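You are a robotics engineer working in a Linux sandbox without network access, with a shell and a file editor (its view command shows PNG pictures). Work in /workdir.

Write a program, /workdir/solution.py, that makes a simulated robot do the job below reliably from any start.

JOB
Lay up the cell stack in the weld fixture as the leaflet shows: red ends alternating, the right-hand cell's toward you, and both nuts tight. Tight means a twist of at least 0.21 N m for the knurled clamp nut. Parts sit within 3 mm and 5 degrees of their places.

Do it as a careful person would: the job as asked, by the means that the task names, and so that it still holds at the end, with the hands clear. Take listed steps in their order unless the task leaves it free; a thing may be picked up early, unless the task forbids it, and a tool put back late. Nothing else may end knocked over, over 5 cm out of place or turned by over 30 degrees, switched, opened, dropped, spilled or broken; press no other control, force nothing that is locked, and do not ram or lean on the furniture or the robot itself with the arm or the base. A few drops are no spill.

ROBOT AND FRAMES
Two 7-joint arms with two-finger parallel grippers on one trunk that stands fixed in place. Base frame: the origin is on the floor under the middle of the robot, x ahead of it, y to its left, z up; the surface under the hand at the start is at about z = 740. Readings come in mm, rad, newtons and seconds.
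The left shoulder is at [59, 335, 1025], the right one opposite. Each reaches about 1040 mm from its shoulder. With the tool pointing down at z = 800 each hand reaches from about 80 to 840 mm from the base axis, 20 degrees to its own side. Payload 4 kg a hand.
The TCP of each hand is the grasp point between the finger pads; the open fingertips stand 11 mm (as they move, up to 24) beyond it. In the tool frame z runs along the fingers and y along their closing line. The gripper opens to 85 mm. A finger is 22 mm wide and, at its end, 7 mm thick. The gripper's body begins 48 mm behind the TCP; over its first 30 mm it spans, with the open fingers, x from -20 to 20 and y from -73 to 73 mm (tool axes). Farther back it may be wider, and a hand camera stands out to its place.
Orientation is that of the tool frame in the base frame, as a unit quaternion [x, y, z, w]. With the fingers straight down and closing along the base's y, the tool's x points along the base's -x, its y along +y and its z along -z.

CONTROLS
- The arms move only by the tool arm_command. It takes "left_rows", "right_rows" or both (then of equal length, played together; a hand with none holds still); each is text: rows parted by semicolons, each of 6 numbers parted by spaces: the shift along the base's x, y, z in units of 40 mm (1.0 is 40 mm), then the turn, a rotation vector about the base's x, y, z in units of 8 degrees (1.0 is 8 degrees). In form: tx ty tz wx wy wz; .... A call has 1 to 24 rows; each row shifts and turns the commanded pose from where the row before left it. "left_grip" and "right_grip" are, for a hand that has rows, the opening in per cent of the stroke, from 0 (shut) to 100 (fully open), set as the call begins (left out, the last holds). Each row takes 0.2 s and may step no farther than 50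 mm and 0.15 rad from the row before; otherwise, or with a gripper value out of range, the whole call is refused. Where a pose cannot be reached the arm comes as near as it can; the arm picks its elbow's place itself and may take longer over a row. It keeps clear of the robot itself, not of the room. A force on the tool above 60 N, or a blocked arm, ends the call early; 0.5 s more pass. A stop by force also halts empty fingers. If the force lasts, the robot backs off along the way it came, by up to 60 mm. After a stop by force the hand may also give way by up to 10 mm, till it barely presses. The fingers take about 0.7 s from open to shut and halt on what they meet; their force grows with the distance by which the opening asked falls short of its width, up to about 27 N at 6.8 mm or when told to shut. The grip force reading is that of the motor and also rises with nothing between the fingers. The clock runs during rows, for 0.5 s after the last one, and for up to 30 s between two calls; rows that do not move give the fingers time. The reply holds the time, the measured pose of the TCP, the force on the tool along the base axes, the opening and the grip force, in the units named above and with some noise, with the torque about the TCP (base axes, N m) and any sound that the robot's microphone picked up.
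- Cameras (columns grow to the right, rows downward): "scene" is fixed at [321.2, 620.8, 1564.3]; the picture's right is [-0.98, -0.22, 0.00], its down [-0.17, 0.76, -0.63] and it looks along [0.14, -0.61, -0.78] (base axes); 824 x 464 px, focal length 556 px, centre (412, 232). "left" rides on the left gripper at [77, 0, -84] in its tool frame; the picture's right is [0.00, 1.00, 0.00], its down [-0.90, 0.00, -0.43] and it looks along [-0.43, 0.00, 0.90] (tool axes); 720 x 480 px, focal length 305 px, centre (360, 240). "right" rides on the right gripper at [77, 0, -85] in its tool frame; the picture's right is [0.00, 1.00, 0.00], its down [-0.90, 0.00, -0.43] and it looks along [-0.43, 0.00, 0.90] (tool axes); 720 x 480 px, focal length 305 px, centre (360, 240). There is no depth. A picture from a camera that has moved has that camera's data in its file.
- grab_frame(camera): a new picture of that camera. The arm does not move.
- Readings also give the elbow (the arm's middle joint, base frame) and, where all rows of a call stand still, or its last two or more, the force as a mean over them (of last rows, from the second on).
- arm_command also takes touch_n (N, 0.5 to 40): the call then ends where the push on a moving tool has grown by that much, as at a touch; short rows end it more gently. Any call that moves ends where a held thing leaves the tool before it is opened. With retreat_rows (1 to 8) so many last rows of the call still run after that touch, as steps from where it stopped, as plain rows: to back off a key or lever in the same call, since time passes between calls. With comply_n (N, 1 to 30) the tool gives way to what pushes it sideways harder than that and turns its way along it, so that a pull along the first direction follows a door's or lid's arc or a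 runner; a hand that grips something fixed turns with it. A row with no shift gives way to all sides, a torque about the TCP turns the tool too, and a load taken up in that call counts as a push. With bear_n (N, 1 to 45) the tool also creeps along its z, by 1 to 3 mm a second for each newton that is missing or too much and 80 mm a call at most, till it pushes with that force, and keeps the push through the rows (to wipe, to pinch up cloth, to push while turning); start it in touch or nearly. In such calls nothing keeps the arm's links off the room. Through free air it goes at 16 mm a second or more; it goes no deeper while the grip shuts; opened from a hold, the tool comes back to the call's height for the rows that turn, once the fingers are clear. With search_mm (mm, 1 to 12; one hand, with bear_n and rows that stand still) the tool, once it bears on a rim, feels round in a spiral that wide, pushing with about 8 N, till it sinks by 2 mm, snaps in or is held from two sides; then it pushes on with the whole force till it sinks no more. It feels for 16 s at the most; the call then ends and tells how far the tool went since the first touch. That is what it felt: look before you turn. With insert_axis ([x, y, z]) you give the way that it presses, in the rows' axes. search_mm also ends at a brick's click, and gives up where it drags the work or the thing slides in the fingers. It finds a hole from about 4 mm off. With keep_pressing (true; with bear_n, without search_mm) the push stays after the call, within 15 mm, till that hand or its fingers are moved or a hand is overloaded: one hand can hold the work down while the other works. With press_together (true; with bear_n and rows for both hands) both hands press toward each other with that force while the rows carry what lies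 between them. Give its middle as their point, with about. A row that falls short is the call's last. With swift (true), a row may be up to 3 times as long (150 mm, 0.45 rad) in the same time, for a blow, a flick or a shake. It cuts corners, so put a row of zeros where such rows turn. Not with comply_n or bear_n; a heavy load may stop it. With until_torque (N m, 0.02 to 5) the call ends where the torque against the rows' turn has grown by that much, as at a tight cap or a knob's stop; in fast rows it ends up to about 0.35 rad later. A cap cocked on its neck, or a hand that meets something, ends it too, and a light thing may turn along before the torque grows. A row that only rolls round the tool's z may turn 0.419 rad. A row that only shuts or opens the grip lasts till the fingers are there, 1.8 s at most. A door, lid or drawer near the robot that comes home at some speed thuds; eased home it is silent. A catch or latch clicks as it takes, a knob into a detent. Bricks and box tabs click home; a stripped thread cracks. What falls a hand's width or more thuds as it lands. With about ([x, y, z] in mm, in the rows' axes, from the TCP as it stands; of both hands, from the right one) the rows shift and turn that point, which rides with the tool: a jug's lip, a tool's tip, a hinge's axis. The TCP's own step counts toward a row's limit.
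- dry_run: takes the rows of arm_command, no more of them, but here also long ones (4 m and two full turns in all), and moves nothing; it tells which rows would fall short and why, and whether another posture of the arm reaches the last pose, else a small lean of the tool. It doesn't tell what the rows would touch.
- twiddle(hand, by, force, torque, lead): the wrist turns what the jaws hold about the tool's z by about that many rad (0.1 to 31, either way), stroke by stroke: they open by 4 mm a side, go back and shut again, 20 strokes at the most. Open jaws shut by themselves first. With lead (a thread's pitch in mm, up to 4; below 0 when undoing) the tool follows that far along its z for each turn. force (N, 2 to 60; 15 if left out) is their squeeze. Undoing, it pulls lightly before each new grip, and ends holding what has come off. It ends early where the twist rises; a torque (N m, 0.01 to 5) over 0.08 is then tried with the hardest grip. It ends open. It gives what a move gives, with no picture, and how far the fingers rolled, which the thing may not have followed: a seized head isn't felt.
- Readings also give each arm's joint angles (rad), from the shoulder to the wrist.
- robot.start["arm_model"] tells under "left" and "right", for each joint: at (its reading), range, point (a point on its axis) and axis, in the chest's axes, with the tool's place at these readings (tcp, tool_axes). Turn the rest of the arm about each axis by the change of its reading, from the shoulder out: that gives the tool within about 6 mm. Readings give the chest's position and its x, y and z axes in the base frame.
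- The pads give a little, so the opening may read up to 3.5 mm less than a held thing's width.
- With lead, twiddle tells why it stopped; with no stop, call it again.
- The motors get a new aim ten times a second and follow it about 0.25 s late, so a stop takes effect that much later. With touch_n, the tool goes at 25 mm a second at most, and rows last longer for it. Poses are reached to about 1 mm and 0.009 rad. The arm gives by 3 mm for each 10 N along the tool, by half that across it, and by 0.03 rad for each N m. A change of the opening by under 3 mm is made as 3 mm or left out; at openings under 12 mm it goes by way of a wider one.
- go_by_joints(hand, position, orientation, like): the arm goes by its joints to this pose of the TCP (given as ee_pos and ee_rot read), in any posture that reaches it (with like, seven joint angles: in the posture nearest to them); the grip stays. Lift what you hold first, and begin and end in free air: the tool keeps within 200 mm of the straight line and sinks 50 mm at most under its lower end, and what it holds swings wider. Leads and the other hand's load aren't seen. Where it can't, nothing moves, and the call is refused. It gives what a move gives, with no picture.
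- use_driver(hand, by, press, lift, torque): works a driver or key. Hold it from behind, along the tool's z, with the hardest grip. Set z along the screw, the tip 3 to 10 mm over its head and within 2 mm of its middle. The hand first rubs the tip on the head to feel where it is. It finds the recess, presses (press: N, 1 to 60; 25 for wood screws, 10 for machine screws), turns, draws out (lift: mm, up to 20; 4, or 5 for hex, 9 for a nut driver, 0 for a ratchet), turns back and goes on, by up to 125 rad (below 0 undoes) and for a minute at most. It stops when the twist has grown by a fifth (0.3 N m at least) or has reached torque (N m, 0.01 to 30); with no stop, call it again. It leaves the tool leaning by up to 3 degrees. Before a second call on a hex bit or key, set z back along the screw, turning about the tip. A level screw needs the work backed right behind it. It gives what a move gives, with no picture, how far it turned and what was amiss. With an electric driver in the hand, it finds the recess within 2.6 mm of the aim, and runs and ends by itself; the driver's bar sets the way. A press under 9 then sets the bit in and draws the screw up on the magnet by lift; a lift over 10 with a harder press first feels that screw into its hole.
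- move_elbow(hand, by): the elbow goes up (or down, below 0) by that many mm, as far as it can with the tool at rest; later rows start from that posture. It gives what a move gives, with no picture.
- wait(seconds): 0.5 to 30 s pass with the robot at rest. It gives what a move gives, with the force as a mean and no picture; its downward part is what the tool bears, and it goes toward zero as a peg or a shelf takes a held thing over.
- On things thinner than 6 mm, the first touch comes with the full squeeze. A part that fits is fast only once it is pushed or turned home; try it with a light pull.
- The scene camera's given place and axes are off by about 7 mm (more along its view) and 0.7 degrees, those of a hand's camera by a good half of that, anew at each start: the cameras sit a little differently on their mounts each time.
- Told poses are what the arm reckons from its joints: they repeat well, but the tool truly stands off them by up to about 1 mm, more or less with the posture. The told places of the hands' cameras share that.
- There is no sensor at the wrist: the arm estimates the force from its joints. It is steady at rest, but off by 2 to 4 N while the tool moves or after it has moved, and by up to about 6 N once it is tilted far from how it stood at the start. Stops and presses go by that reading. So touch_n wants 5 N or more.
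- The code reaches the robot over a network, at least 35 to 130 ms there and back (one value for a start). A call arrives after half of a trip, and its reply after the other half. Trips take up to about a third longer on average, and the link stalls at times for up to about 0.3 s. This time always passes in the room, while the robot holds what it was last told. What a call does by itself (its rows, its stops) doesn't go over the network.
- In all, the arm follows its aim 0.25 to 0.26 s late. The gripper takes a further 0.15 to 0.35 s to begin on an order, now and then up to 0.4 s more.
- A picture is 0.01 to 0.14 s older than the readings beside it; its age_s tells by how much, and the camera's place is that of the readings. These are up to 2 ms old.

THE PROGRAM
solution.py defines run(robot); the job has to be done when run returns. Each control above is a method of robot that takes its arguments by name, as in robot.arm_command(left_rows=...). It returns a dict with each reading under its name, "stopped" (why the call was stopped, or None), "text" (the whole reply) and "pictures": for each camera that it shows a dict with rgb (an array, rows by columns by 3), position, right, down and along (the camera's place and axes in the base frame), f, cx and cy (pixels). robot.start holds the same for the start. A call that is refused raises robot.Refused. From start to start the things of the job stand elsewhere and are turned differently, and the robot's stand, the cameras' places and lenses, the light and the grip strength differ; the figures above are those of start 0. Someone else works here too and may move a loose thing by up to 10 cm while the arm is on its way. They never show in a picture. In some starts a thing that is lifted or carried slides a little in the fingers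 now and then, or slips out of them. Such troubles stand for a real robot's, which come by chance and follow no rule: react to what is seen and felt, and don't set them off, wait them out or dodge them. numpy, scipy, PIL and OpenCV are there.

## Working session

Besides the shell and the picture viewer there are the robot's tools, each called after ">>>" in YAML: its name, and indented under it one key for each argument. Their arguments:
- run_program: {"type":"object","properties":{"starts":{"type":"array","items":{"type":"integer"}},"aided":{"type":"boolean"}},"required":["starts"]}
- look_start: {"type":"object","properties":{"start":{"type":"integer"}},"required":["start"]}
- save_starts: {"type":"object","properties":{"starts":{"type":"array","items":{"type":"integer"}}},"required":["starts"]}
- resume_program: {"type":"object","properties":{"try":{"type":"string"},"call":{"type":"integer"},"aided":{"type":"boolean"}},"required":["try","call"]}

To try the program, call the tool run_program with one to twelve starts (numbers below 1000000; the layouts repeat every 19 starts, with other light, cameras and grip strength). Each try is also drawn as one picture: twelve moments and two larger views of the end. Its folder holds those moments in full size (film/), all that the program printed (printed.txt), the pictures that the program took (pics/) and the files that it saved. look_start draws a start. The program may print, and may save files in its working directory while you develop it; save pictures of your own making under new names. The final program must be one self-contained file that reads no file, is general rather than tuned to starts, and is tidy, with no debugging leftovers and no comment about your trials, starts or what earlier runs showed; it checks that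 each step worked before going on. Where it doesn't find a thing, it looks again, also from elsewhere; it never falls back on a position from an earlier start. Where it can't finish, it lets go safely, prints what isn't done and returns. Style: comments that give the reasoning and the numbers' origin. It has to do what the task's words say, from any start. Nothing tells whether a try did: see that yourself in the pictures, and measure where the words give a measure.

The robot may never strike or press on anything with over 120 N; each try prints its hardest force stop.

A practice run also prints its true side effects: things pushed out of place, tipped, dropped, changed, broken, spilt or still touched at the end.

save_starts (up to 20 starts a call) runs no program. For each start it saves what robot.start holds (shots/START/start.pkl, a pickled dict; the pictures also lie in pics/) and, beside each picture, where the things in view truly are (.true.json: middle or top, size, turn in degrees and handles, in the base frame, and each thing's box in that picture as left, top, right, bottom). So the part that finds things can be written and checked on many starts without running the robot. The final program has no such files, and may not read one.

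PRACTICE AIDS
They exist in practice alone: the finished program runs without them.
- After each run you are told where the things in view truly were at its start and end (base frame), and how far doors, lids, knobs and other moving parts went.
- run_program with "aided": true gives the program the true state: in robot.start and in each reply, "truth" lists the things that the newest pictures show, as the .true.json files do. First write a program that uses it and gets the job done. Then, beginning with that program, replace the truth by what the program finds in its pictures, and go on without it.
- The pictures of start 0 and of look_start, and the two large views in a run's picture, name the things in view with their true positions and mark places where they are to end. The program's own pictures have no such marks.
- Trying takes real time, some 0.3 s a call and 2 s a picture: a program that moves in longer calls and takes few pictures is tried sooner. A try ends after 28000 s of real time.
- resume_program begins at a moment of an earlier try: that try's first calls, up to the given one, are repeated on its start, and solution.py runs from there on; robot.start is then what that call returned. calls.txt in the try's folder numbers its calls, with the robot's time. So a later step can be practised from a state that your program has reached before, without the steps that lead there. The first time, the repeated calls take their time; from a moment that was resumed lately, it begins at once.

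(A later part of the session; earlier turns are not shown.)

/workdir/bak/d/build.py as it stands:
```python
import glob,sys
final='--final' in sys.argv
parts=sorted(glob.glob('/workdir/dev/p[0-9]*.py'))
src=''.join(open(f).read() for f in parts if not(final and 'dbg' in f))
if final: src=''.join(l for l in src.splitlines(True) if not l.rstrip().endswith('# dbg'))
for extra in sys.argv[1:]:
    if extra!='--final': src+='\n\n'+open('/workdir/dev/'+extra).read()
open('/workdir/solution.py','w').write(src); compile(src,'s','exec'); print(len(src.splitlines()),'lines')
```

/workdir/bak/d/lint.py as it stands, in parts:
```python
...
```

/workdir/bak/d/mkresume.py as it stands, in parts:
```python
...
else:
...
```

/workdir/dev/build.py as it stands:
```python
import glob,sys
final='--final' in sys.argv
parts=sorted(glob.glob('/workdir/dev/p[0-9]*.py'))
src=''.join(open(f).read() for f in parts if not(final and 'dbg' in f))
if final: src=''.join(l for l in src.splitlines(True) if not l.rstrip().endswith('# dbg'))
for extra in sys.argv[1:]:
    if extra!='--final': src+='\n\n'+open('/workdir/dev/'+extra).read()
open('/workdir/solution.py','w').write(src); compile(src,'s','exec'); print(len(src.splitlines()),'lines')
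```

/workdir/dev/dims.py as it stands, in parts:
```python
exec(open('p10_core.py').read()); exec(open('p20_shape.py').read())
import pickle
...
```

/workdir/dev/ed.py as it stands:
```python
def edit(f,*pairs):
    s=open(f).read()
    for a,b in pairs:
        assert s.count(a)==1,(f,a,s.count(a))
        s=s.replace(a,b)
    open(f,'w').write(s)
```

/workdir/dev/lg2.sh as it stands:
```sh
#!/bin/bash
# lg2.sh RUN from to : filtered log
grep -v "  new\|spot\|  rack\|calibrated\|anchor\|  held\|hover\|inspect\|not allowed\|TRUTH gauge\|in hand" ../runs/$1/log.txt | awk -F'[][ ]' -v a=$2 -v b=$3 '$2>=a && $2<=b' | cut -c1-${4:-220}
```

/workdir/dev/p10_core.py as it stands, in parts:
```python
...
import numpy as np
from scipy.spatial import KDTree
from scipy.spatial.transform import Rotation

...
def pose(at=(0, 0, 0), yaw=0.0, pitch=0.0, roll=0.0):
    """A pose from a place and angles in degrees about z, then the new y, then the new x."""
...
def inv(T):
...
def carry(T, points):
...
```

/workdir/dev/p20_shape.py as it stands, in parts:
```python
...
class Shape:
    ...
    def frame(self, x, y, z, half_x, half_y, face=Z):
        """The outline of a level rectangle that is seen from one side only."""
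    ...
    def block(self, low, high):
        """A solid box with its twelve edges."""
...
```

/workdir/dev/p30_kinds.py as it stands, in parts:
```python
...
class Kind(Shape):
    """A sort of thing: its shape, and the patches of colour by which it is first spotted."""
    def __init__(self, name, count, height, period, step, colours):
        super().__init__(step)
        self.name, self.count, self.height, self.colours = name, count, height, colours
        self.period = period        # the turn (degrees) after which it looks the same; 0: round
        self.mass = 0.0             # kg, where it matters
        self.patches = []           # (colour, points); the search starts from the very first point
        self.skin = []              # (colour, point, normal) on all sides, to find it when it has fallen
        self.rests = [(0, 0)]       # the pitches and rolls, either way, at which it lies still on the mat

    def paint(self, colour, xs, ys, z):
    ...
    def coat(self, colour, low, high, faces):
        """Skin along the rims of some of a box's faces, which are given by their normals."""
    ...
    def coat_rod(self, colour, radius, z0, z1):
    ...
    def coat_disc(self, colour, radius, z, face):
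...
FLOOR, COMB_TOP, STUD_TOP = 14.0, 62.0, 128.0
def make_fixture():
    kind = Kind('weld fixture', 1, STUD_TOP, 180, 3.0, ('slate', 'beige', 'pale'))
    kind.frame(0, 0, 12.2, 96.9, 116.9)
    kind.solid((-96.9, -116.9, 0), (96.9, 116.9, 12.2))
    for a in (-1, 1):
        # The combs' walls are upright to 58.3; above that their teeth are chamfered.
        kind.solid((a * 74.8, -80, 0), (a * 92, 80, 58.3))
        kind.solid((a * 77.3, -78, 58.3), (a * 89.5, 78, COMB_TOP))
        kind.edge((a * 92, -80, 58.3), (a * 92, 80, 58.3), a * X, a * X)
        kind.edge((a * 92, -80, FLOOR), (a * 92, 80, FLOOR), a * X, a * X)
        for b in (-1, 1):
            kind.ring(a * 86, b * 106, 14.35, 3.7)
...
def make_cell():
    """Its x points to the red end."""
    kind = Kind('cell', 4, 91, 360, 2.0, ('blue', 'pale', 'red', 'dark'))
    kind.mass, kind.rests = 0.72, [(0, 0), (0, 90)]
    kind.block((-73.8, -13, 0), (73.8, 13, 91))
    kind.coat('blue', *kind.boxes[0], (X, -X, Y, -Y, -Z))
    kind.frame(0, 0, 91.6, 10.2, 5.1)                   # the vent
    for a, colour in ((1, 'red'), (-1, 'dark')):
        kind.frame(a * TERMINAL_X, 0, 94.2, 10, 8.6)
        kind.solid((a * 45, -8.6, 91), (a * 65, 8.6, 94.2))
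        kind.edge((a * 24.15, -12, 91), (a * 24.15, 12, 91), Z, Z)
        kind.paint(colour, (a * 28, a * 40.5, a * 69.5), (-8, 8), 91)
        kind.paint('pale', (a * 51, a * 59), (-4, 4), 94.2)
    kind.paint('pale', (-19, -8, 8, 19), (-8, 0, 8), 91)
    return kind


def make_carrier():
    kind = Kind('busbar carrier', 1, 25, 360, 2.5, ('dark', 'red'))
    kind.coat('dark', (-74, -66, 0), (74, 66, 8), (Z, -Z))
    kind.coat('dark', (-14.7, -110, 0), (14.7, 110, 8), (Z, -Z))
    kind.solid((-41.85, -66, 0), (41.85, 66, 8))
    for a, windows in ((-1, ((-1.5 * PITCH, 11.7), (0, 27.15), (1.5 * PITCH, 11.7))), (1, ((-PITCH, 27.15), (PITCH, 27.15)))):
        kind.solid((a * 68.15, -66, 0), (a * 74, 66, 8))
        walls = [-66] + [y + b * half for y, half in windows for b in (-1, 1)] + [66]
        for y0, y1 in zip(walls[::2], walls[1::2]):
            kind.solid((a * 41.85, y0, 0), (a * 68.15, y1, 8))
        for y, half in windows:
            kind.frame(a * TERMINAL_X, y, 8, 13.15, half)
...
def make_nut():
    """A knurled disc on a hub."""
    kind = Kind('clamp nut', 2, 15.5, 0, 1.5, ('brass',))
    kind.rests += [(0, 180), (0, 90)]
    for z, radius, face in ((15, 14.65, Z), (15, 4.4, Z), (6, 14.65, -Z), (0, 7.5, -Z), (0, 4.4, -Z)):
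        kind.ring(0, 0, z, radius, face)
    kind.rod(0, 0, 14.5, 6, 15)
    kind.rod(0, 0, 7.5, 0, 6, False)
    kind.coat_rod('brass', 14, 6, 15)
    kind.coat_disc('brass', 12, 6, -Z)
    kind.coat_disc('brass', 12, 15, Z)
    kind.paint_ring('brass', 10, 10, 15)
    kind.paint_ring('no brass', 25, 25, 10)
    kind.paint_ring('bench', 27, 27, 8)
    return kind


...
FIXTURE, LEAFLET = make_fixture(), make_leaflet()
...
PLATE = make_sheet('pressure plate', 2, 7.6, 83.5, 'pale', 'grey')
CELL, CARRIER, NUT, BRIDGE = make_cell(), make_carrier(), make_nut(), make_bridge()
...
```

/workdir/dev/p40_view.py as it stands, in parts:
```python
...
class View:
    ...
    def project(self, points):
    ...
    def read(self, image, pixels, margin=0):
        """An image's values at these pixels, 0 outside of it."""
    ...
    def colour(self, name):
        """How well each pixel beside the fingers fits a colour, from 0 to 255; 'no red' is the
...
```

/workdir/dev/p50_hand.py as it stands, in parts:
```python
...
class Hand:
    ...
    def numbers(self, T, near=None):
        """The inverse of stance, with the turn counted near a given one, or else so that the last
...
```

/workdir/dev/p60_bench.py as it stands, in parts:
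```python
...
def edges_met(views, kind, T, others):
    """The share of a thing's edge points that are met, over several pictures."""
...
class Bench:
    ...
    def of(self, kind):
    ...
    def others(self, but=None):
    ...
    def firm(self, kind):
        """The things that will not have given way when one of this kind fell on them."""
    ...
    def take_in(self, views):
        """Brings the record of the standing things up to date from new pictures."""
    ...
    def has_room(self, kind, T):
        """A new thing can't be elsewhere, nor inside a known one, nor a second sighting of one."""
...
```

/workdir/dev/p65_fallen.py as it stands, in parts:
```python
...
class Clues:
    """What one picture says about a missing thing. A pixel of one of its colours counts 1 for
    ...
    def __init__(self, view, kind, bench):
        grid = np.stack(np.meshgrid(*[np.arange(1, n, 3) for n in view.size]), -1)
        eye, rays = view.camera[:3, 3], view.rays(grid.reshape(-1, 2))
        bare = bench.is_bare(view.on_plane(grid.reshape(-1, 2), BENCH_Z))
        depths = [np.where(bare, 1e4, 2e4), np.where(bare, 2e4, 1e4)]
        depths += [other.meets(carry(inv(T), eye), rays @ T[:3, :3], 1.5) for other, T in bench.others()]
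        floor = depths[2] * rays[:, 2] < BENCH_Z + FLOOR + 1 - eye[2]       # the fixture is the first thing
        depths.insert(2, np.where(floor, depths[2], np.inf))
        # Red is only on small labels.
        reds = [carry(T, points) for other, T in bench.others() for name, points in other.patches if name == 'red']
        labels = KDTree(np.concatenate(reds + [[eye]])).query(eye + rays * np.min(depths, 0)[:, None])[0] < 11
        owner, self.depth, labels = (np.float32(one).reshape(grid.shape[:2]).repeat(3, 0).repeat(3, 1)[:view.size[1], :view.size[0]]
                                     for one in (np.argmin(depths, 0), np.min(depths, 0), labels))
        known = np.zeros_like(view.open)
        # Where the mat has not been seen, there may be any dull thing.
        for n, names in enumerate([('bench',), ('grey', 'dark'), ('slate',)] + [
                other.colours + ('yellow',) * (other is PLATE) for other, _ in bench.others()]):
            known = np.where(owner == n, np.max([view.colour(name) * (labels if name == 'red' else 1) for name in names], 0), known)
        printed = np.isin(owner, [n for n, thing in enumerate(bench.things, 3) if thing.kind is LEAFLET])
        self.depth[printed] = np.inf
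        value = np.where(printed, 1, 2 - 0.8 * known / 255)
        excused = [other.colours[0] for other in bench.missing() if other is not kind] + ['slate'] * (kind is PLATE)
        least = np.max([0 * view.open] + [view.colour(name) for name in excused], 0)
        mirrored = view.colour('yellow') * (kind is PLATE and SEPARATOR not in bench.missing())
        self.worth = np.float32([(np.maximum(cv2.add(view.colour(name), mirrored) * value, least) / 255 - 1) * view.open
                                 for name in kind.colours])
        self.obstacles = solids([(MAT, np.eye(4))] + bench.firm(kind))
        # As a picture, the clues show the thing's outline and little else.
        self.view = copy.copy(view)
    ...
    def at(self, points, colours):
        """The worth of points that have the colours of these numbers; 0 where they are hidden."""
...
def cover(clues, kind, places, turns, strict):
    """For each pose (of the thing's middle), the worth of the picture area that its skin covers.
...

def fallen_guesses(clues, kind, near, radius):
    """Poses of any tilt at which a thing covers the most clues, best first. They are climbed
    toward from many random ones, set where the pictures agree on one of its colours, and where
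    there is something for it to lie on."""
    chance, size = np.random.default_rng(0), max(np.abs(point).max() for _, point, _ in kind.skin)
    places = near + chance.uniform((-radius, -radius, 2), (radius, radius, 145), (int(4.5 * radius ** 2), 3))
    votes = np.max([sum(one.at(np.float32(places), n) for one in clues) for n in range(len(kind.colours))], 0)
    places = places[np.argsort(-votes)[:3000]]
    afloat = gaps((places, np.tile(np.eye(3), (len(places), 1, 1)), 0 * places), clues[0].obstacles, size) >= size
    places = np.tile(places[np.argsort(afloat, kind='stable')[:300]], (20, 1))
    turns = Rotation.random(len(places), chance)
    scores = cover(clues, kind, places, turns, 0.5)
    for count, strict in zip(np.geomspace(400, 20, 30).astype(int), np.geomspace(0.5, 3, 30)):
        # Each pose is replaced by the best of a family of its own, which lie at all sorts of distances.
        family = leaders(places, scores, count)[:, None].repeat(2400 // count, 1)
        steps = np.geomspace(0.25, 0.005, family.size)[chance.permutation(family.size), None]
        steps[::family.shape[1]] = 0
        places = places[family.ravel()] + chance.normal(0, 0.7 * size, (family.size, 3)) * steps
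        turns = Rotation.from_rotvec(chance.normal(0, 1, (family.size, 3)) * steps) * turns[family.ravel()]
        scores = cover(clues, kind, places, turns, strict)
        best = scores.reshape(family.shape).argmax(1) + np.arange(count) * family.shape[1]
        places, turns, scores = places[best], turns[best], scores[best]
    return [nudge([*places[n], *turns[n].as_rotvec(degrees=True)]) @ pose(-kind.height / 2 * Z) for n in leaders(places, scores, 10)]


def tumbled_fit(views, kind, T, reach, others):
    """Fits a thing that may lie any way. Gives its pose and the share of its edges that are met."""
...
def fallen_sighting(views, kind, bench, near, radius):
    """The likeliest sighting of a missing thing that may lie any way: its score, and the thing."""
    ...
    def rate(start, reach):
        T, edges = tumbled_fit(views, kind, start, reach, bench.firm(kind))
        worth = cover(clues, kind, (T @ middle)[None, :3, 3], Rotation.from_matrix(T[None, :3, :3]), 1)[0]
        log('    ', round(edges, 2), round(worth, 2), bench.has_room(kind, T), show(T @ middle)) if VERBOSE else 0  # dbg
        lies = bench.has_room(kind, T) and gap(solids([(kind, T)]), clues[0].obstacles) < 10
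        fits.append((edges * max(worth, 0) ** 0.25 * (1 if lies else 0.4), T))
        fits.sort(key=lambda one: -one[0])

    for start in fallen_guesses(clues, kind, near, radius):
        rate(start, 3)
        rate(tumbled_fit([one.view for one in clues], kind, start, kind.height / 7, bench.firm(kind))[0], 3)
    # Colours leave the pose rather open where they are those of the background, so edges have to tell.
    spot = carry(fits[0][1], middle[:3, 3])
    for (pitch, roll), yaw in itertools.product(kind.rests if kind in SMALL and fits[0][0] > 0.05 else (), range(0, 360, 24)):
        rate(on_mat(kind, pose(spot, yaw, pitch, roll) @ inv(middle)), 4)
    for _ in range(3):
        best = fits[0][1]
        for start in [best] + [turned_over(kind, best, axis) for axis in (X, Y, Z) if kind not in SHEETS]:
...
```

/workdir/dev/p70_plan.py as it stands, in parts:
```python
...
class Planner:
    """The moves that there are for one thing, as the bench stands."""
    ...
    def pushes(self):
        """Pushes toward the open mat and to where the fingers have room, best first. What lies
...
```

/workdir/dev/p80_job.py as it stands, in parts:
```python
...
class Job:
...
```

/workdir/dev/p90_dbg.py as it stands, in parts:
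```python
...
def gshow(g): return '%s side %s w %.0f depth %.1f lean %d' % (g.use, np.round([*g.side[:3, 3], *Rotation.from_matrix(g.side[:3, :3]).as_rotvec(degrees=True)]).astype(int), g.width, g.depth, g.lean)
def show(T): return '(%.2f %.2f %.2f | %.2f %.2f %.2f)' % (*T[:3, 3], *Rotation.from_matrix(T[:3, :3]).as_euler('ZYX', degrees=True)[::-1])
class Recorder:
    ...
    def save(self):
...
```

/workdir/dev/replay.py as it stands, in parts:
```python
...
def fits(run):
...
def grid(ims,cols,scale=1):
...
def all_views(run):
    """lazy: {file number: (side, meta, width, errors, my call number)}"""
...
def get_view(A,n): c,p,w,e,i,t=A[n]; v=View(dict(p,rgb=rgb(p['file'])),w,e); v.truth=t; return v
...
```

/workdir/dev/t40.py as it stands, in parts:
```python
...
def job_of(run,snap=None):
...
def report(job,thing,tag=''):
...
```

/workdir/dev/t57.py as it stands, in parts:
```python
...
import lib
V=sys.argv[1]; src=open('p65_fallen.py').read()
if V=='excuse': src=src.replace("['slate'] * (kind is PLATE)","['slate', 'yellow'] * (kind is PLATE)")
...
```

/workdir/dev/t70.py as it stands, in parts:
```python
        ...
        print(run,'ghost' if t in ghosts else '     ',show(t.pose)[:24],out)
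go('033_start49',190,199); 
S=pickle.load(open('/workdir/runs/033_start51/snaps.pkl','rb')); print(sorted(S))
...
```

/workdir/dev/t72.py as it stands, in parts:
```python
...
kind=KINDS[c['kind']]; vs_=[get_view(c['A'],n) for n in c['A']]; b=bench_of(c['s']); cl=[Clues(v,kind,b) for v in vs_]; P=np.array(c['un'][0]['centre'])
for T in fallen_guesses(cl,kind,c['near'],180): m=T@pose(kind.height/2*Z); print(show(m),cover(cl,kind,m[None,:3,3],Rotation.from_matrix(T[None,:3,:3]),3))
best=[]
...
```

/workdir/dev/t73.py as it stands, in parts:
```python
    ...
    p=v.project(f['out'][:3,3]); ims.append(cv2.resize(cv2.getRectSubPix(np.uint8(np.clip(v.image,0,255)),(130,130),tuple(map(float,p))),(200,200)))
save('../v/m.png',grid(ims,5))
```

View /workdir/v/m.png

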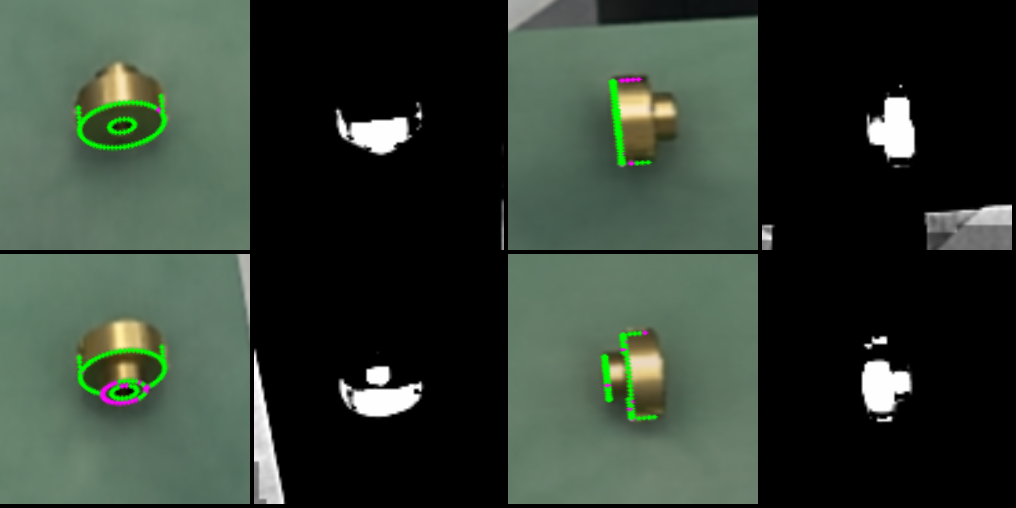

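```bash
cd /workdir/dev; cat > /tmp/e.py <<'E'
from ed import edit
edit('p30_kinds.py',
("Kind('clamp nut', 2, 15.5, 0, 1.5, ('brass',))","Kind('clamp nut', 2, 15.5, 0, 1.5, ('yellow', 'brass'))"),
("""    kind.coat_rod('brass', 14, 6, 15)
    kind.coat_disc('brass', 12, 6, -Z)
    kind.coat_disc('brass', 12, 15, Z)
""","""    kind.coat_rod('yellow', 14, 6, 15)
    kind.coat_disc('yellow', 12, 6, -Z)
    kind.coat_disc('yellow', 12, 15, Z)
"""))
E
PYTHONPATH=. python3 /tmp/e.py; python3 t64.py 0 2 nut 2>&1 | grep -v "Warn\|def show\|  new cl" > /tmp/o0 &  python3 t64.py 1 2 nut 2>&1 | grep -v "Warn\|def show\|  new cl" > /tmp/o1; wait; sort /tmp/o0 /tmp/o1; sed -i "s/kinds={'cell': 1.*}, steps=9, seed=3/kinds={'separator': 1, 'pressure plate': 1, 'cell': 1, 'clamp nut': 1, 'black pole lug': 1}, steps=9, seed=4/" x_drop.py; head -3 x_drop.py
```

```text
clamp nut OK  033_start48:619 old 0.47 new 0.43  13s
clamp nut OK  033_start48:692 old 0.52 new 0.53  9s
clamp nut OK  033_start48:715 old 0.48 new 0.41  13s
clamp nut OK  033_start48:725 old 0.54 new 0.51  9s
clamp nut OK  033_start48:754 old 0.32 new 0.38  12s
clamp nut neg 032_start46:8 old 0.56 new 0.58  10s
clamp nut neg 033_start48:610 old 0.39 new 0.41  14s
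clamp nut neg 033_start52:411 old 0.13 new 0.00  6s
clamp nut neg 033_start53:453 old 0.17 new 0.20  11s
# dev only: lets things fall on purpose, to practise the recovery
DROP = dict(kinds={'separator': 1, 'pressure plate': 1, 'cell': 1, 'clamp nut': 1, 'black pole lug': 1}, steps=9, seed=4, left=None, rng=None)
MOST_TROUBLES = 8
```

```bash
cd /workdir/dev; cat t66.py | head -30; cat > t74.py <<'E'
from t40 import *
job=job_of('033_start49',190); A,S=all_views('033_start49'); views=[get_view(A,n) for n in [k for k in A if A[k][4]<=199][-4:]]; b=job.bench
b.take_in(views); sc,th=fallen_sighting(views,CELL,b,np.array([671,238,740.]),180); print(sc,show(th.pose)); b.things.append(th)
for p in job.places[:5]: p.move=p.move or 1
m=report(job,th); P=Planner(job.hands,b,th)
for (h,g),c in sorted(P.picks.items(),key=lambda kv:kv[1])[:5]: print(h.side,round(c,1),gshow(g),h.numbers(th.pose@g.pick))
for c,h,w,a,z,pr in P.pushes()[:4]: print('push',round(c,1),h.side,w,pr,h.numbers(a),h.numbers(z))
E
python3 t74.py 2>&1 | grep -v "Warn\|def show"
```

```text
from t40 import *
job=job_of('030_start46',495); F=job.fixture.pose; rng=np.random.default_rng(1)
def show_moves(thing):
    p=Planner(job.hands,job.bench,thing); place=next(q for q in job.places if q.kind is thing.kind and not q.move); t=time.time()
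    ms=p.direct(place)+p.indirect(place) or p.clearing(); m=min(ms,key=lambda m:m.cost,default=None)
    print(thing.kind.name,show(inv(F)@thing.pose),len(p.picks),len(ms),'%.0fs'%(time.time()-t),m and (m.hand.side,round(m.cost,1),gshow(m.grasp),show(inv(F)@m.goal)))
    if not m:
        P=p.pushes(); print('  pushes',len(P),[(round(c,1),h.side,w,f,(b-a)[:3,3].round()) for c,h,w,a,b,f in P[:2]])
    return m
for kind,P in ((BRIDGE,(831.4,-70.3,758)),(BRIDGE,(420,-100,758))):
    thing=job.bench.loose(kind)[0]; old=thing.pose; thing.pose=pose(P,2.7,roll=-141)
    for n in range(4):
        m=show_moves(thing)
        if not m or m.place: break
        thing.pose=m.goal
    thing.pose=old
0.005100919428384396 (697.39 116.62 1021.92 | -122.79 27.79 -93.32)
 cell (90.16 140.36 260.13 | -122.79 27.79 -93.36) picks 146 direct 0 ind 24 t 0.4 0.6 right 3.3 relay lift side [   0    0    0    0 -180    0] w 26 depth 26.0 lean 0
left 1.1 lift side [   0    0    0    0 -180    0] w 26 depth 26.0 lean -15 [ 697.7   119.69 1023.45   -2.15  -54.27   64.03]
left 1.1 lift side [   0    0    0    0 -180    0] w 26 depth 26.0 lean -30 [ 697.68  123.28 1025.51  -17.29  -46.5    57.14]
right 1.2 lift side [   0    0    0    0 -180    0] w 26 depth 26.0 lean 0 [ 699.27  117.06 1020.87   14.22  -59.71   71.31]
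right 1.4 lift side [   0    0    0    0 -180    0] w 26 depth 26.0 lean -15 [ 697.7   119.69 1023.45   -2.15  -54.27   64.03]
left 1.4 lift side [   0    0    0    0 -180    0] w 26 depth 26.0 lean 0 [ 699.27  117.06 1020.87   14.22  -59.71   71.31]
push 10.5 right 45 0 [790.98  56.39 992.99  14.15 -26.46 -45.  ] [758.61  89.46 993.36  14.52 -23.94 -45.  ]
push 10.6 right 45 0 [795.5   64.1  992.8   14.77 -27.26 -39.22] [760.23  93.83 993.36  14.61 -23.89 -39.22]
push 10.6 left 45 0 [797.68  72.18 994.33  -7.37 -20.73 140.78] [763.61 100.95 995.17  -4.73 -14.24 140.78]
push 10.7 left 45 0 [ 796.45  127.88 1012.6    -5.41  -19.25    0.  ] [ 751.93  127.28 1013.35   -3.73  -12.45   -0.  ]
```

```bash
cd /workdir/dev; cat > t75.py <<'E'
from t40 import *
job=job_of('033_start49',190); A,S=all_views('033_start49'); views=[get_view(A,n) for n in [k for k in A if A[k][4]<=199][-4:]]; b=job.bench; kind=CELL
b.take_in(views); print([show(t.pose) for t in b.of(CELL)]); cl=[Clues(v,kind,b) for v in views]
def cv(T): m=T@pose(kind.height/2*Z); return [cover(cl,kind,m[None,:3,3],Rotation.from_matrix(T[None,:3,:3]),s)[0].round(3) for s in (.5,1,3)]
T=pose((736.15,237.5,853.56),-78.31,.18,89.97); print('true',cv(T),edges_met(views,kind,T,b.firm(kind)),b.has_room(kind,T))
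for G in fallen_guesses(cl,kind,np.array([671,238,740.]),180): print(show(G@pose(45*Z)),cv(G))
ims=[]
for v,k in zip(views,cl):
    im=np.uint8((np.stack([k.worth[2],k.worth[1],k.worth[0]],-1)+1)*127).copy()
    for (c,p,n) in kind.skin:
        P=carry(T,p)
        if (T[:3,:3]@n)@(v.camera[:3,3]-P)>0: w=k.at(np.float32(P[None]),kind.colours.index(c))[0]; cv2.circle(im,tuple(v.project(P).astype(int)),2,(0,255,0) if w>.5 else (255,255,0) if w>=0 else (255,0,0),-1)
    ims.append(im[::-1,::-1])
save('../v/m.png',grid(ims,2,.8))
E
python3 t75.py 2>&1 | grep -v "Warn\|def show"
```

```text
['(681.55 285.12 745.09 | 0.40 -0.24 0.16)', '(681.21 226.60 745.25 | -0.02 -0.13 0.07)', '(681.34 169.42 745.49 | 0.62 -0.14 0.00)']
true [np.float64(0.077), np.float64(0.057), np.float64(-0.023)] 0.5459104279933643 True
(735.70 125.78 1000.35 | -122.71 27.78 -93.26) [np.float64(0.002), np.float64(0.002), np.float64(0.002)]
(720.14 132.08 1038.57 | 119.74 -2.69 79.06) [np.float64(0.0), np.float64(0.0), np.float64(0.0)]
(729.71 324.11 987.71 | -138.37 -4.45 24.55) [np.float64(-0.002), np.float64(-0.007), np.float64(-0.028)]
(713.16 148.43 944.61 | -144.08 -75.23 -66.42) [np.float64(0.003), np.float64(-0.01), np.float64(-0.062)]
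(677.79 236.11 949.10 | -171.83 -21.71 -85.95) [np.float64(0.001), np.float64(-0.012), np.float64(-0.064)]
(719.25 143.31 929.16 | 140.90 48.54 114.17) [np.float64(0.006), np.float64(-0.009), np.float64(-0.068)]
(653.26 127.94 928.62 | 118.23 69.53 9.60) [np.float64(0.001), np.float64(-0.014), np.float64(-0.076)]
(745.39 297.75 933.87 | -177.78 77.31 -158.80) [np.float64(0.005), np.float64(-0.011), np.float64(-0.076)]
(769.09 148.10 906.89 | 131.45 61.57 121.41) [np.float64(-0.002), np.float64(-0.018), np.float64(-0.083)]
(709.42 325.67 927.32 | -143.59 51.06 -122.12) [np.float64(0.009), np.float64(-0.011), np.float64(-0.087)]
```

View /workdir/v/m.png

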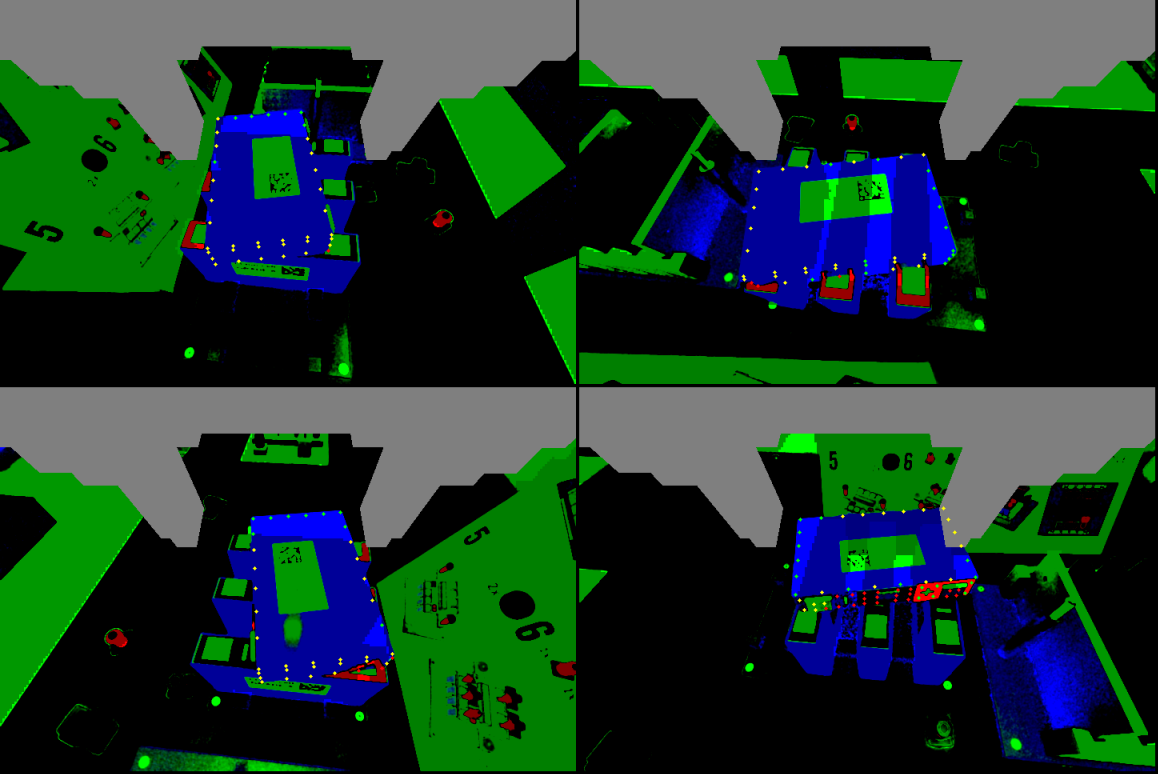

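```bash
cd /workdir/dev; cat > /tmp/e.py <<'E'
from ed import edit
edit('p30_kinds.py',
("""    kind.paint('pale', (-19, -8, 8, 19), (-8, 0, 8), 91)
""","""    kind.paint('pale', (-19, -8, 8, 19), (-8, 0, 8), 91)
    kind.skin = [point for point in kind.skin if point[0] != 'pale']        # on its side, the lid mirrors the mat
"""))
E
PYTHONPATH=. python3 /tmp/e.py; python3 t75.py 2>&1 | grep -v "Warn\|def show" | head -6;  python3 t74.py 2>&1 | grep -v "Warn\|def show"
```

```text
['(681.55 285.12 745.09 | 0.40 -0.24 0.16)', '(681.21 226.60 745.25 | -0.02 -0.13 0.07)', '(681.34 169.42 745.49 | 0.62 -0.14 0.00)']
true [np.float64(0.105), np.float64(0.096), np.float64(0.06)] 0.5459104279933643 True
(691.91 228.28 853.22 | 89.00 -0.86 -78.63) [np.float64(0.105), np.float64(0.097), np.float64(0.065)]
(691.83 229.85 852.00 | -93.18 -1.30 -77.98) [np.float64(0.086), np.float64(0.071), np.float64(0.012)]
(584.17 60.27 996.37 | -167.97 -37.82 26.46) [np.float64(0.0), np.float64(0.0), np.float64(0.0)]
(691.71 228.73 852.77 | -90.49 -0.86 101.04) [np.float64(0.083), np.float64(0.066), np.float64(-0.003)]
0.30391655583694027 (736.15 237.50 853.57 | 89.98 0.18 -78.32)
 cell (45.58 242.81 113.58 | 89.98 0.18 -78.36) picks 16 direct 0 ind 0 t 0.2 0.3 
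left 0.2 raise side [-55   0  94   0   0  90] w 20 depth 2.2 lean -88 [623.36 270.26 877.52   0.58  -1.9   11.68]
left 0.2 raise side [55  0 94  0  0 90] w 20 depth 2.2 lean -88 [645.63 162.54 877.17   0.58  -1.9   11.68]
left 0.5 raise side [-55   0  94   0   0 -90] w 20 depth 2.2 lean 88 [623.36 270.26 877.52   0.58  -1.9  191.68]
left 0.5 raise side [ 55   0  94   0   0 -90] w 20 depth 2.2 lean 88 [645.63 162.54 877.17   0.58  -1.9  191.68]
left 1.1 raise side [-55   0  94   0   0  90] w 20 depth 2.2 lean -75 [618.43 269.25 874.5    3.2  -14.64  11.66]
push 9.6 left 45 0 [691.6  128.76 861.37   0.    -0.    90.  ] [691.6  175.76 861.37   0.    -0.    90.  ]
push 9.9 left 45 0 [691.6  128.76 861.37  -0.     0.   270.  ] [691.6  175.76 861.37  -0.     0.   270.  ]
push 10.2 left 45 0 [724.95 124.67 872.06 -19.04  -6.13 107.85] [704.42 188.45 872.06 -19.04  -6.13 107.85]
push 10.4 left 45 0 [623.31 159.99 861.37   0.    -0.    45.  ] [656.54 193.23 861.37   0.    -0.    45.  ]
```

```bash
cd /workdir/dev; mkdir -p /tmp/bench && cp *.py cases.pkl /tmp/bench/ 2>/dev/null; cat > x_one.py <<'E'
# dev only: stop after the first place is filled
MOST_TROUBLES = 5
_conf = Job.confirm
def _conf2(job, move):
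    _conf(job, move); raise SystemError('enough')
Job.confirm = _conf2
E
python3 mkresume.py 033_start49 190 x_one.py; (nohup python3 t64.py 0 1 cell separator plate carrier > /tmp/bench1.txt 2>&1 &)
```

```text
2638 lines
```

>>> resume_program:
  try: "033_start49"
  call: 190
  aided: true

```text
start 49: the program ran to its end; ended at 758 s after 146 calls; force stops 0; side effects: none; picture: runs/035_start49/film.png
truly, at the start (base frame, mm): prismatic cell middle [682.0, 342.0, 793.0], turned -90.0 degrees; prismatic cell middle [682.0, 284.0, 793.0], turned -90.0 degrees; prismatic cell middle [682.0, 226.0, 793.0], turned -90.0 degrees; prismatic cell middle [682.0, 168.0, 793.0], turned -90.0 degrees; pressure plate middle [692.0, -195.0, 788.0], turned -90.0 degrees; pressure plate middle [692.0, -355.0, 788.0], turned -90.0 degrees; insulating separator middle [692.0, -234.0, 786.0], turned -90.0 degrees; insulating separator middle [692.0, -276.0, 786.0], turned -90.0 degrees; insulating separator middle [692.0, -314.0, 786.0], turned -90.0 degrees; busbar carrier middle [513.0, -312.0, 753.0], turned 91.0 degrees; bridge busbar middle [455.0, 408.0, 750.0], turned 163.0 degrees; bridge busbar middle [488.0, 111.0, 750.0], turned 165.0 degrees; bridge busbar middle [520.0, 459.0, 750.0], turned 75.0 degrees; black pole lug middle [567.0, 157.0, 751.0], turned 94.0 degrees; red pole lug middle [478.0, 199.0, 751.0], turned -55.0 degrees; knurled clamp nut middle [477.0, -32.0, 748.0], turned 78.0 degrees
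truly, at the end (base frame, mm): prismatic cell middle [648.0, 0.0, 801.0], turned 90.0 degrees; prismatic cell middle [682.0, 284.0, 793.0], turned -90.0 degrees; prismatic cell middle [682.0, 226.0, 793.0], turned -90.0 degrees; prismatic cell middle [682.0, 168.0, 793.0], turned -90.0 degrees; pressure plate middle [647.0, 48.0, 796.0], turned -90.0 degrees; pressure plate middle [647.0, -78.0, 796.0], turned -90.0 degrees; insulating separator middle [648.0, -15.0, 794.0], turned -90.0 degrees; insulating separator middle [647.0, -45.0, 794.0], turned -90.0 degrees; insulating separator middle [647.0, 15.0, 794.0], turned -90.0 degrees; busbar carrier middle [513.0, -312.0, 753.0], turned 91.0 degrees; bridge busbar middle [455.0, 408.0, 750.0], turned 163.0 degrees; bridge busbar middle [488.0, 111.0, 750.0], turned 165.0 degrees; bridge busbar middle [520.0, 459.0, 750.0], turned 75.0 degrees; black pole lug middle [567.0, 157.0, 751.0], turned 94.0 degrees; red pole lug middle [478.0, 199.0, 751.0], turned -55.0 degrees; knurled clamp nut middle [477.0, -32.0, 748.0], turned 78.0 degrees
Trouble: the cell had to be pushed from where it lay
CRASH
```

```bash
cd /workdir/dev; ./lg2.sh 035_start49 0 200 200 | grep -i "cost\|shove\|sighting\|troub\|seated"; while pgrep -f t64.py >/dev/null; do sleep 5; [ $SECONDS -gt 560 ] && break; done; grep -c " OK " /tmp/bench1.txt; grep "BAD\|neg" /tmp/bench1.txt; grep " OK " /tmp/bench1.txt | awk '{for(i=1;i<=NF;i++) if($i=="new" && $(i+1)<0.28) print}'
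```

```text
[9 350s]   sighting cell [694.28 231.41 740.  ] 0.02 (721.79 229.62 862.36 | 113.01 -1.13 -86.97) TRUTH (array([12.85,  1.05, 10.2 ]), 90, 34.0)
[42 445s]   sighting cell [750. 196. 740.] 0.3 (736.99 237.48 853.69 | 89.82 0.14 -78.39) TRUTH (array([0.54, 0.08, 0.16]), 90, 34.0)
[43 445s] SHOVE cell left 9.7 45 0 [692.42 128.85 861.62   0.    -0.    90.  ] [692.42 175.85 861.62   0.    -0.    90.  ]
[47 486s]   shoved None [692.42 175.85 861.62   0.    -0.    90.  ] [ 1.3 -4.5 -0.2]
[49 489s] TROUBLE the cell had to be pushed from where it lay
[58 509s]   sighting cell [691.74 274.77 740.  ] 0.04 (643.40 364.62 815.82 | 104.71 43.07 109.39) TRUTH [([700.0, 261.0, 853.0], 93, 0.0), ([682.0, 284.0, 793.0], 0, -90.0), ([682.0, 226.0, 793.0], 0
[91 599s]   sighting cell [702. 196. 740.] 0.1 (744.17 375.76 804.27 | 90.86 -47.72 -87.36) TRUTH [([700.0, 261.0, 853.0], 93, 0.0), ([682.0, 284.0, 793.0], 0, -90.0), ([682.0, 226.0, 793.0], 0, -90.0
[100 642s]   sighting cell [722. 316. 740.] 0.32 (745.62 260.69 854.46 | 93.31 0.02 -90.21) TRUTH (array([1.8 , 0.13, 1.29]), 93, 0.0)
[101 642s] STAGE cell RESCUE  left cost 9.3 lift side [-74   0  70   0 -90   0] w 26 depth 26.0 lean -30 (745.62 260.69 854.46 | 93.31 0.02 -90.21) -> (426.01 245.29 740.00 | 0.00 0.00 -90.00)
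[119 706s] cell 3 from the right   left cost 2.6 place side [  0   0  91   0   0 180] w 26 depth 14.0 lean 12 (426.01 245.29 740.00 | 0.00 0.00 -90.00) -> (646.18 0.61 754.00 | 0.00 0.00 -179.96)
[146 758s]   seated [0.5 0.6] 0.55 (-1.06 -0.43 -0.68 | -0.42 0.15 -0.33) [0.54 0.55 0.55 0.47 0.2  0.17 0.18 0.15]
18
cell      neg 023_start0:541 old 0.16 new 0.10  25s
cell      neg 023_start16:486 old 0.0 new 0.00  12s
pressure  neg 023_start17:250 old 0.11 new 0.06  23s
```

```bash
cd /workdir/dev; pkill -f t64.py; cat > /tmp/e.py <<'E'
from ed import edit
import re
s=open('p65_fallen.py').read()
a=s.index("        floor = depths[2] * rays"); b=s.index("        value = np.where(printed")
s=s[:a]+'''        owner, depth = np.argmin(depths, 0), np.min(depths, 0)
        # Where the mat has not been seen, there may be any dull thing.
        expected = collections.defaultdict(bool, bench=owner == 0, grey=owner == 1, dark=owner == 1)
        for n, (other, T) in enumerate(bench.others(), 2):
            points = carry(inv(T), eye + rays * depth[:, None])
            for name in other.colours + ('yellow',) * (other is PLATE):
                low, high = other.zones.get(name, (-math.inf, math.inf))
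                expected[name] |= (owner == n) & ((points > low) & (points < high)).all(1)

        def pixels(values):
            return values.reshape(grid.shape[:2]).repeat(3, 0).repeat(3, 1)[:view.size[1], :view.size[0]]

        known = np.max([view.colour(name) * pixels(where) for name, where in expected.items()], 0)
        printed = pixels(np.isin(owner, [n for n, thing in enumerate(bench.things, 2) if thing.kind is LEAFLET]))
        self.depth = np.where(printed, np.inf, pixels(np.float32(depth)))
'''+s[b:]
open('p65_fallen.py','w').write(s)
edit('p65_fallen.py',
('''    turns = Rotation.random(len(places), chance)
''','''    # Half of them lie level, as most things come to.
    rests = np.array(kind.rests)[chance.integers(len(kind.rests), size=3000)] * chance.choice((-1, 1), (3000, 1))
    turns = Rotation.concatenate([Rotation.from_euler('ZYX', np.c_[chance.uniform(0, 360, 3000), rests], degrees=True),
                                  Rotation.random(3000, chance)])
'''))
edit('p30_kinds.py',
('''        self.rests = [(0, 0)] ''','''        self.zones = {}             # for a colour that it has only in one part, the corners of a box round that
        self.rests = [(0, 0)] '''),
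('''    kind.frame(0, 0, 12.2, 96.9, 116.9)
''','''    kind.zones = dict.fromkeys(('beige', 'pale'), ((-100, -120, FLOOR + 1), (100, 120, 135)))
    kind.frame(0, 0, 12.2, 96.9, 116.9)
'''),
('''    kind.block((-73.8, -13, 0), (73.8, 13, 91))
''','''    kind.zones = {'blue': ((-80, -20, -5), (80, 20, 92)), 'red': ((20, -20, 85), (80, 20, 100))}
    kind.block((-73.8, -13, 0), (73.8, 13, 91))
'''),
('''    kind.coat('dark', (-74, -66, 0), (74, 66, 8), (Z, -Z))
''','''    kind.zones = {'red': ((-43, -62, 0), (-18, -30, 30))}
    kind.coat('dark', (-74, -66, 0), (74, 66, 8), (Z, -Z))
'''))
edit('p10_core.py',("from scipy.spatial import KDTree\n",""))
E
PYTHONPATH=. python3 /tmp/e.py; python3 t64.py make 2>&1 | tail -1; cat > tb.sh <<'E'
#!/bin/bash
python3 t64.py 0 2 "$@" 2>&1 | grep -v "Warn\|def show\|  new cl\|FORGET\|^\[0" > /tmp/o0 &  python3 t64.py 1 2 "$@" 2>&1 | grep -v "Warn\|def show\|  new cl\|FORGET\|^\[0" > /tmp/o1; wait; sort /tmp/o0 /tmp/o1
E
chmod +x tb.sh; ./tb.sh 035_ 033_start49 033_start51
```

```text
155 Counter({('cell', True): 63, ('separator', True): 32, ('pressure plate', True): 20, ('bridge busbar', True): 11, ('cell', False): 6, ('clamp nut', True): 5, ('clamp nut', False): 4, ('red pole lug', True): 4, ('pressure plate', False): 2, ('busbar carrier', True): 2, ('red pole lug', False): 2, ('black pole lug', True): 2, ('bridge busbar', False): 1, ('black pole lug', False): 1})
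cell      BAD 033_start51:225 old 0.11 new 0.11 (array([640.,  87., 797.]), 157, [658.0, 76.0, 817.0], 90) 31s
cell      OK  033_start49:199 old 0.33 new 0.35  33s
cell      OK  033_start49:208 old 0.12 new 0.37  34s
cell      OK  033_start51:234 old 0.1 new 0.31  33s
cell      OK  033_start51:545 old 0.35 new 0.37  30s
cell      OK  033_start51:554 old 0.08 new 0.37  36s
cell      OK  035_start49:42 old 0.3 new 0.35  28s
cell      OK  035_start49:58 old 0.04 new 0.38  30s
cell      OK  035_start49:9 old 0.02 new 0.37  33s
cell      OK  035_start49:91 old 0.1 new 0.37  27s
cell      neg 033_start51:280 old 0.02 new 0.00  12s
```

```bash
cd /workdir/dev; F='Warn\|def show\|  new cl\|FORGET\|^\[0'; python3 t64.py 0 5 separator plate carrier 2>&1 | grep -v "$F" > /tmp/o0 &  python3 t64.py 2 5 separator plate carrier 2>&1 | grep -v "$F" > /tmp/o1; wait; sort /tmp/o0 /tmp/o1; mkdir -p ../bak/h; cp p*.py ../bak/h; python3 build.py x_drop.py; python3 lint.py
```

```text
busbar ca OK  033_start48:560 old 0.43 new 0.42  28s
busbar carrier standing 030_start47 392
pressure  BAD 028_start116:232 old 0.2 new 0.22 (array([651.,   7., 818.]), 23, [650.0, -2.0, 818.0], 18) 26s
pressure  OK  023_start15:86 old 0.42 new 0.42  25s
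pressure  OK  023_start16:172 old 0.41 new 0.42  24s
pressure  OK  023_start17:190 old 0.23 new 0.34  26s
pressure  OK  023_start17:357 old 0.21 new 0.22  21s
pressure  OK  024_start28:187 old 0.37 new 0.37  21s
pressure  OK  028_start112:232 old 0.33 new 0.33  31s
pressure  OK  028_start116:310 old 0.38 new 0.38  24s
pressure  OK  028_start33:559 old 0.22 new 0.33  26s
pressure  neg 028_start33:262 old 0.16 new 0.12  21s
separator BAD 028_start34:72 old 0.44 new 0.08 (array([ 517., -220.,  821.]), 89, [492.0, -202.0, 801.0], 37) 23s
separator OK  023_start0:59 old 0.31 new 0.32  24s
separator OK  023_start9:136 old 0.54 new 0.54  13s
separator OK  023_start9:61 old 0.56 new 0.56  11s
separator OK  024_start21:93 old 0.55 new 0.55  13s
separator OK  024_start28:60 old 0.4 new 0.40  24s
separator OK  024_start30:605 old 0.56 new 0.56  14s
separator OK  024_start30:80 old 0.5 new 0.51  12s
separator OK  027_start21:115 old 0.51 new 0.51  12s
separator OK  027_start21:30 old 0.52 new 0.52  10s
separator OK  028_start112:66 old 0.5 new 0.50  11s
2656 lines
unused run
unused restore
unused __getattr__
```

```bash
cd /workdir/dev; cat > /tmp/e.py <<'E'
from ed import edit
edit('p65_fallen.py',
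("def fallen_guesses(clues, kind, near, radius):","def fallen_guesses(clues, kind, near, radius, chance):"),
("    chance, size = np.random.default_rng(0), max(np.abs(point).max() for _, point, _ in kind.skin)\n","    size = max(np.abs(point).max() for _, point, _ in kind.skin)\n"),
('''    for start in fallen_guesses(clues, kind, near, radius):
        rate(start, 3)
        rate(tumbled_fit([one.view for one in clues], kind, start, kind.height / 7, bench.firm(kind))[0], 3)
''','''    # The guesses go by chance, so they are made anew while they lead to little.
    for enough in (0.25, 0.15, 0):
        for start in fallen_guesses(clues, kind, near, radius, chance):
            rate(start, 3)
            rate(tumbled_fit([one.view for one in clues], kind, start, kind.height / 7, bench.firm(kind))[0], 3)
        if not 0.01 < fits[0][0] < enough:
            break
'''))
E
PYTHONPATH=. python3 /tmp/e.py; sed -i "s/c\['near'\],180): m=/c['near'],180,np.random.default_rng(0)): m=/" t72.py; ./tb.sh 028_start34:72 033_start51:225 028_start116:232 023_start17:357;  python3 build.py x_drop.py
```

```text
cell      OK  033_start51:225 old 0.11 new 0.33  51s
pressure  BAD 028_start116:232 old 0.2 new 0.22 (array([651.,   7., 818.]), 23, [650.0, -2.0, 818.0], 18) 40s
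pressure  OK  023_start17:357 old 0.21 new 0.21  44s
separator BAD 028_start34:72 old 0.44 new 0.27 (array([ 511., -202.,  801.]), 37, [492.0, -202.0, 801.0], 37) 39s
2660 lines
```

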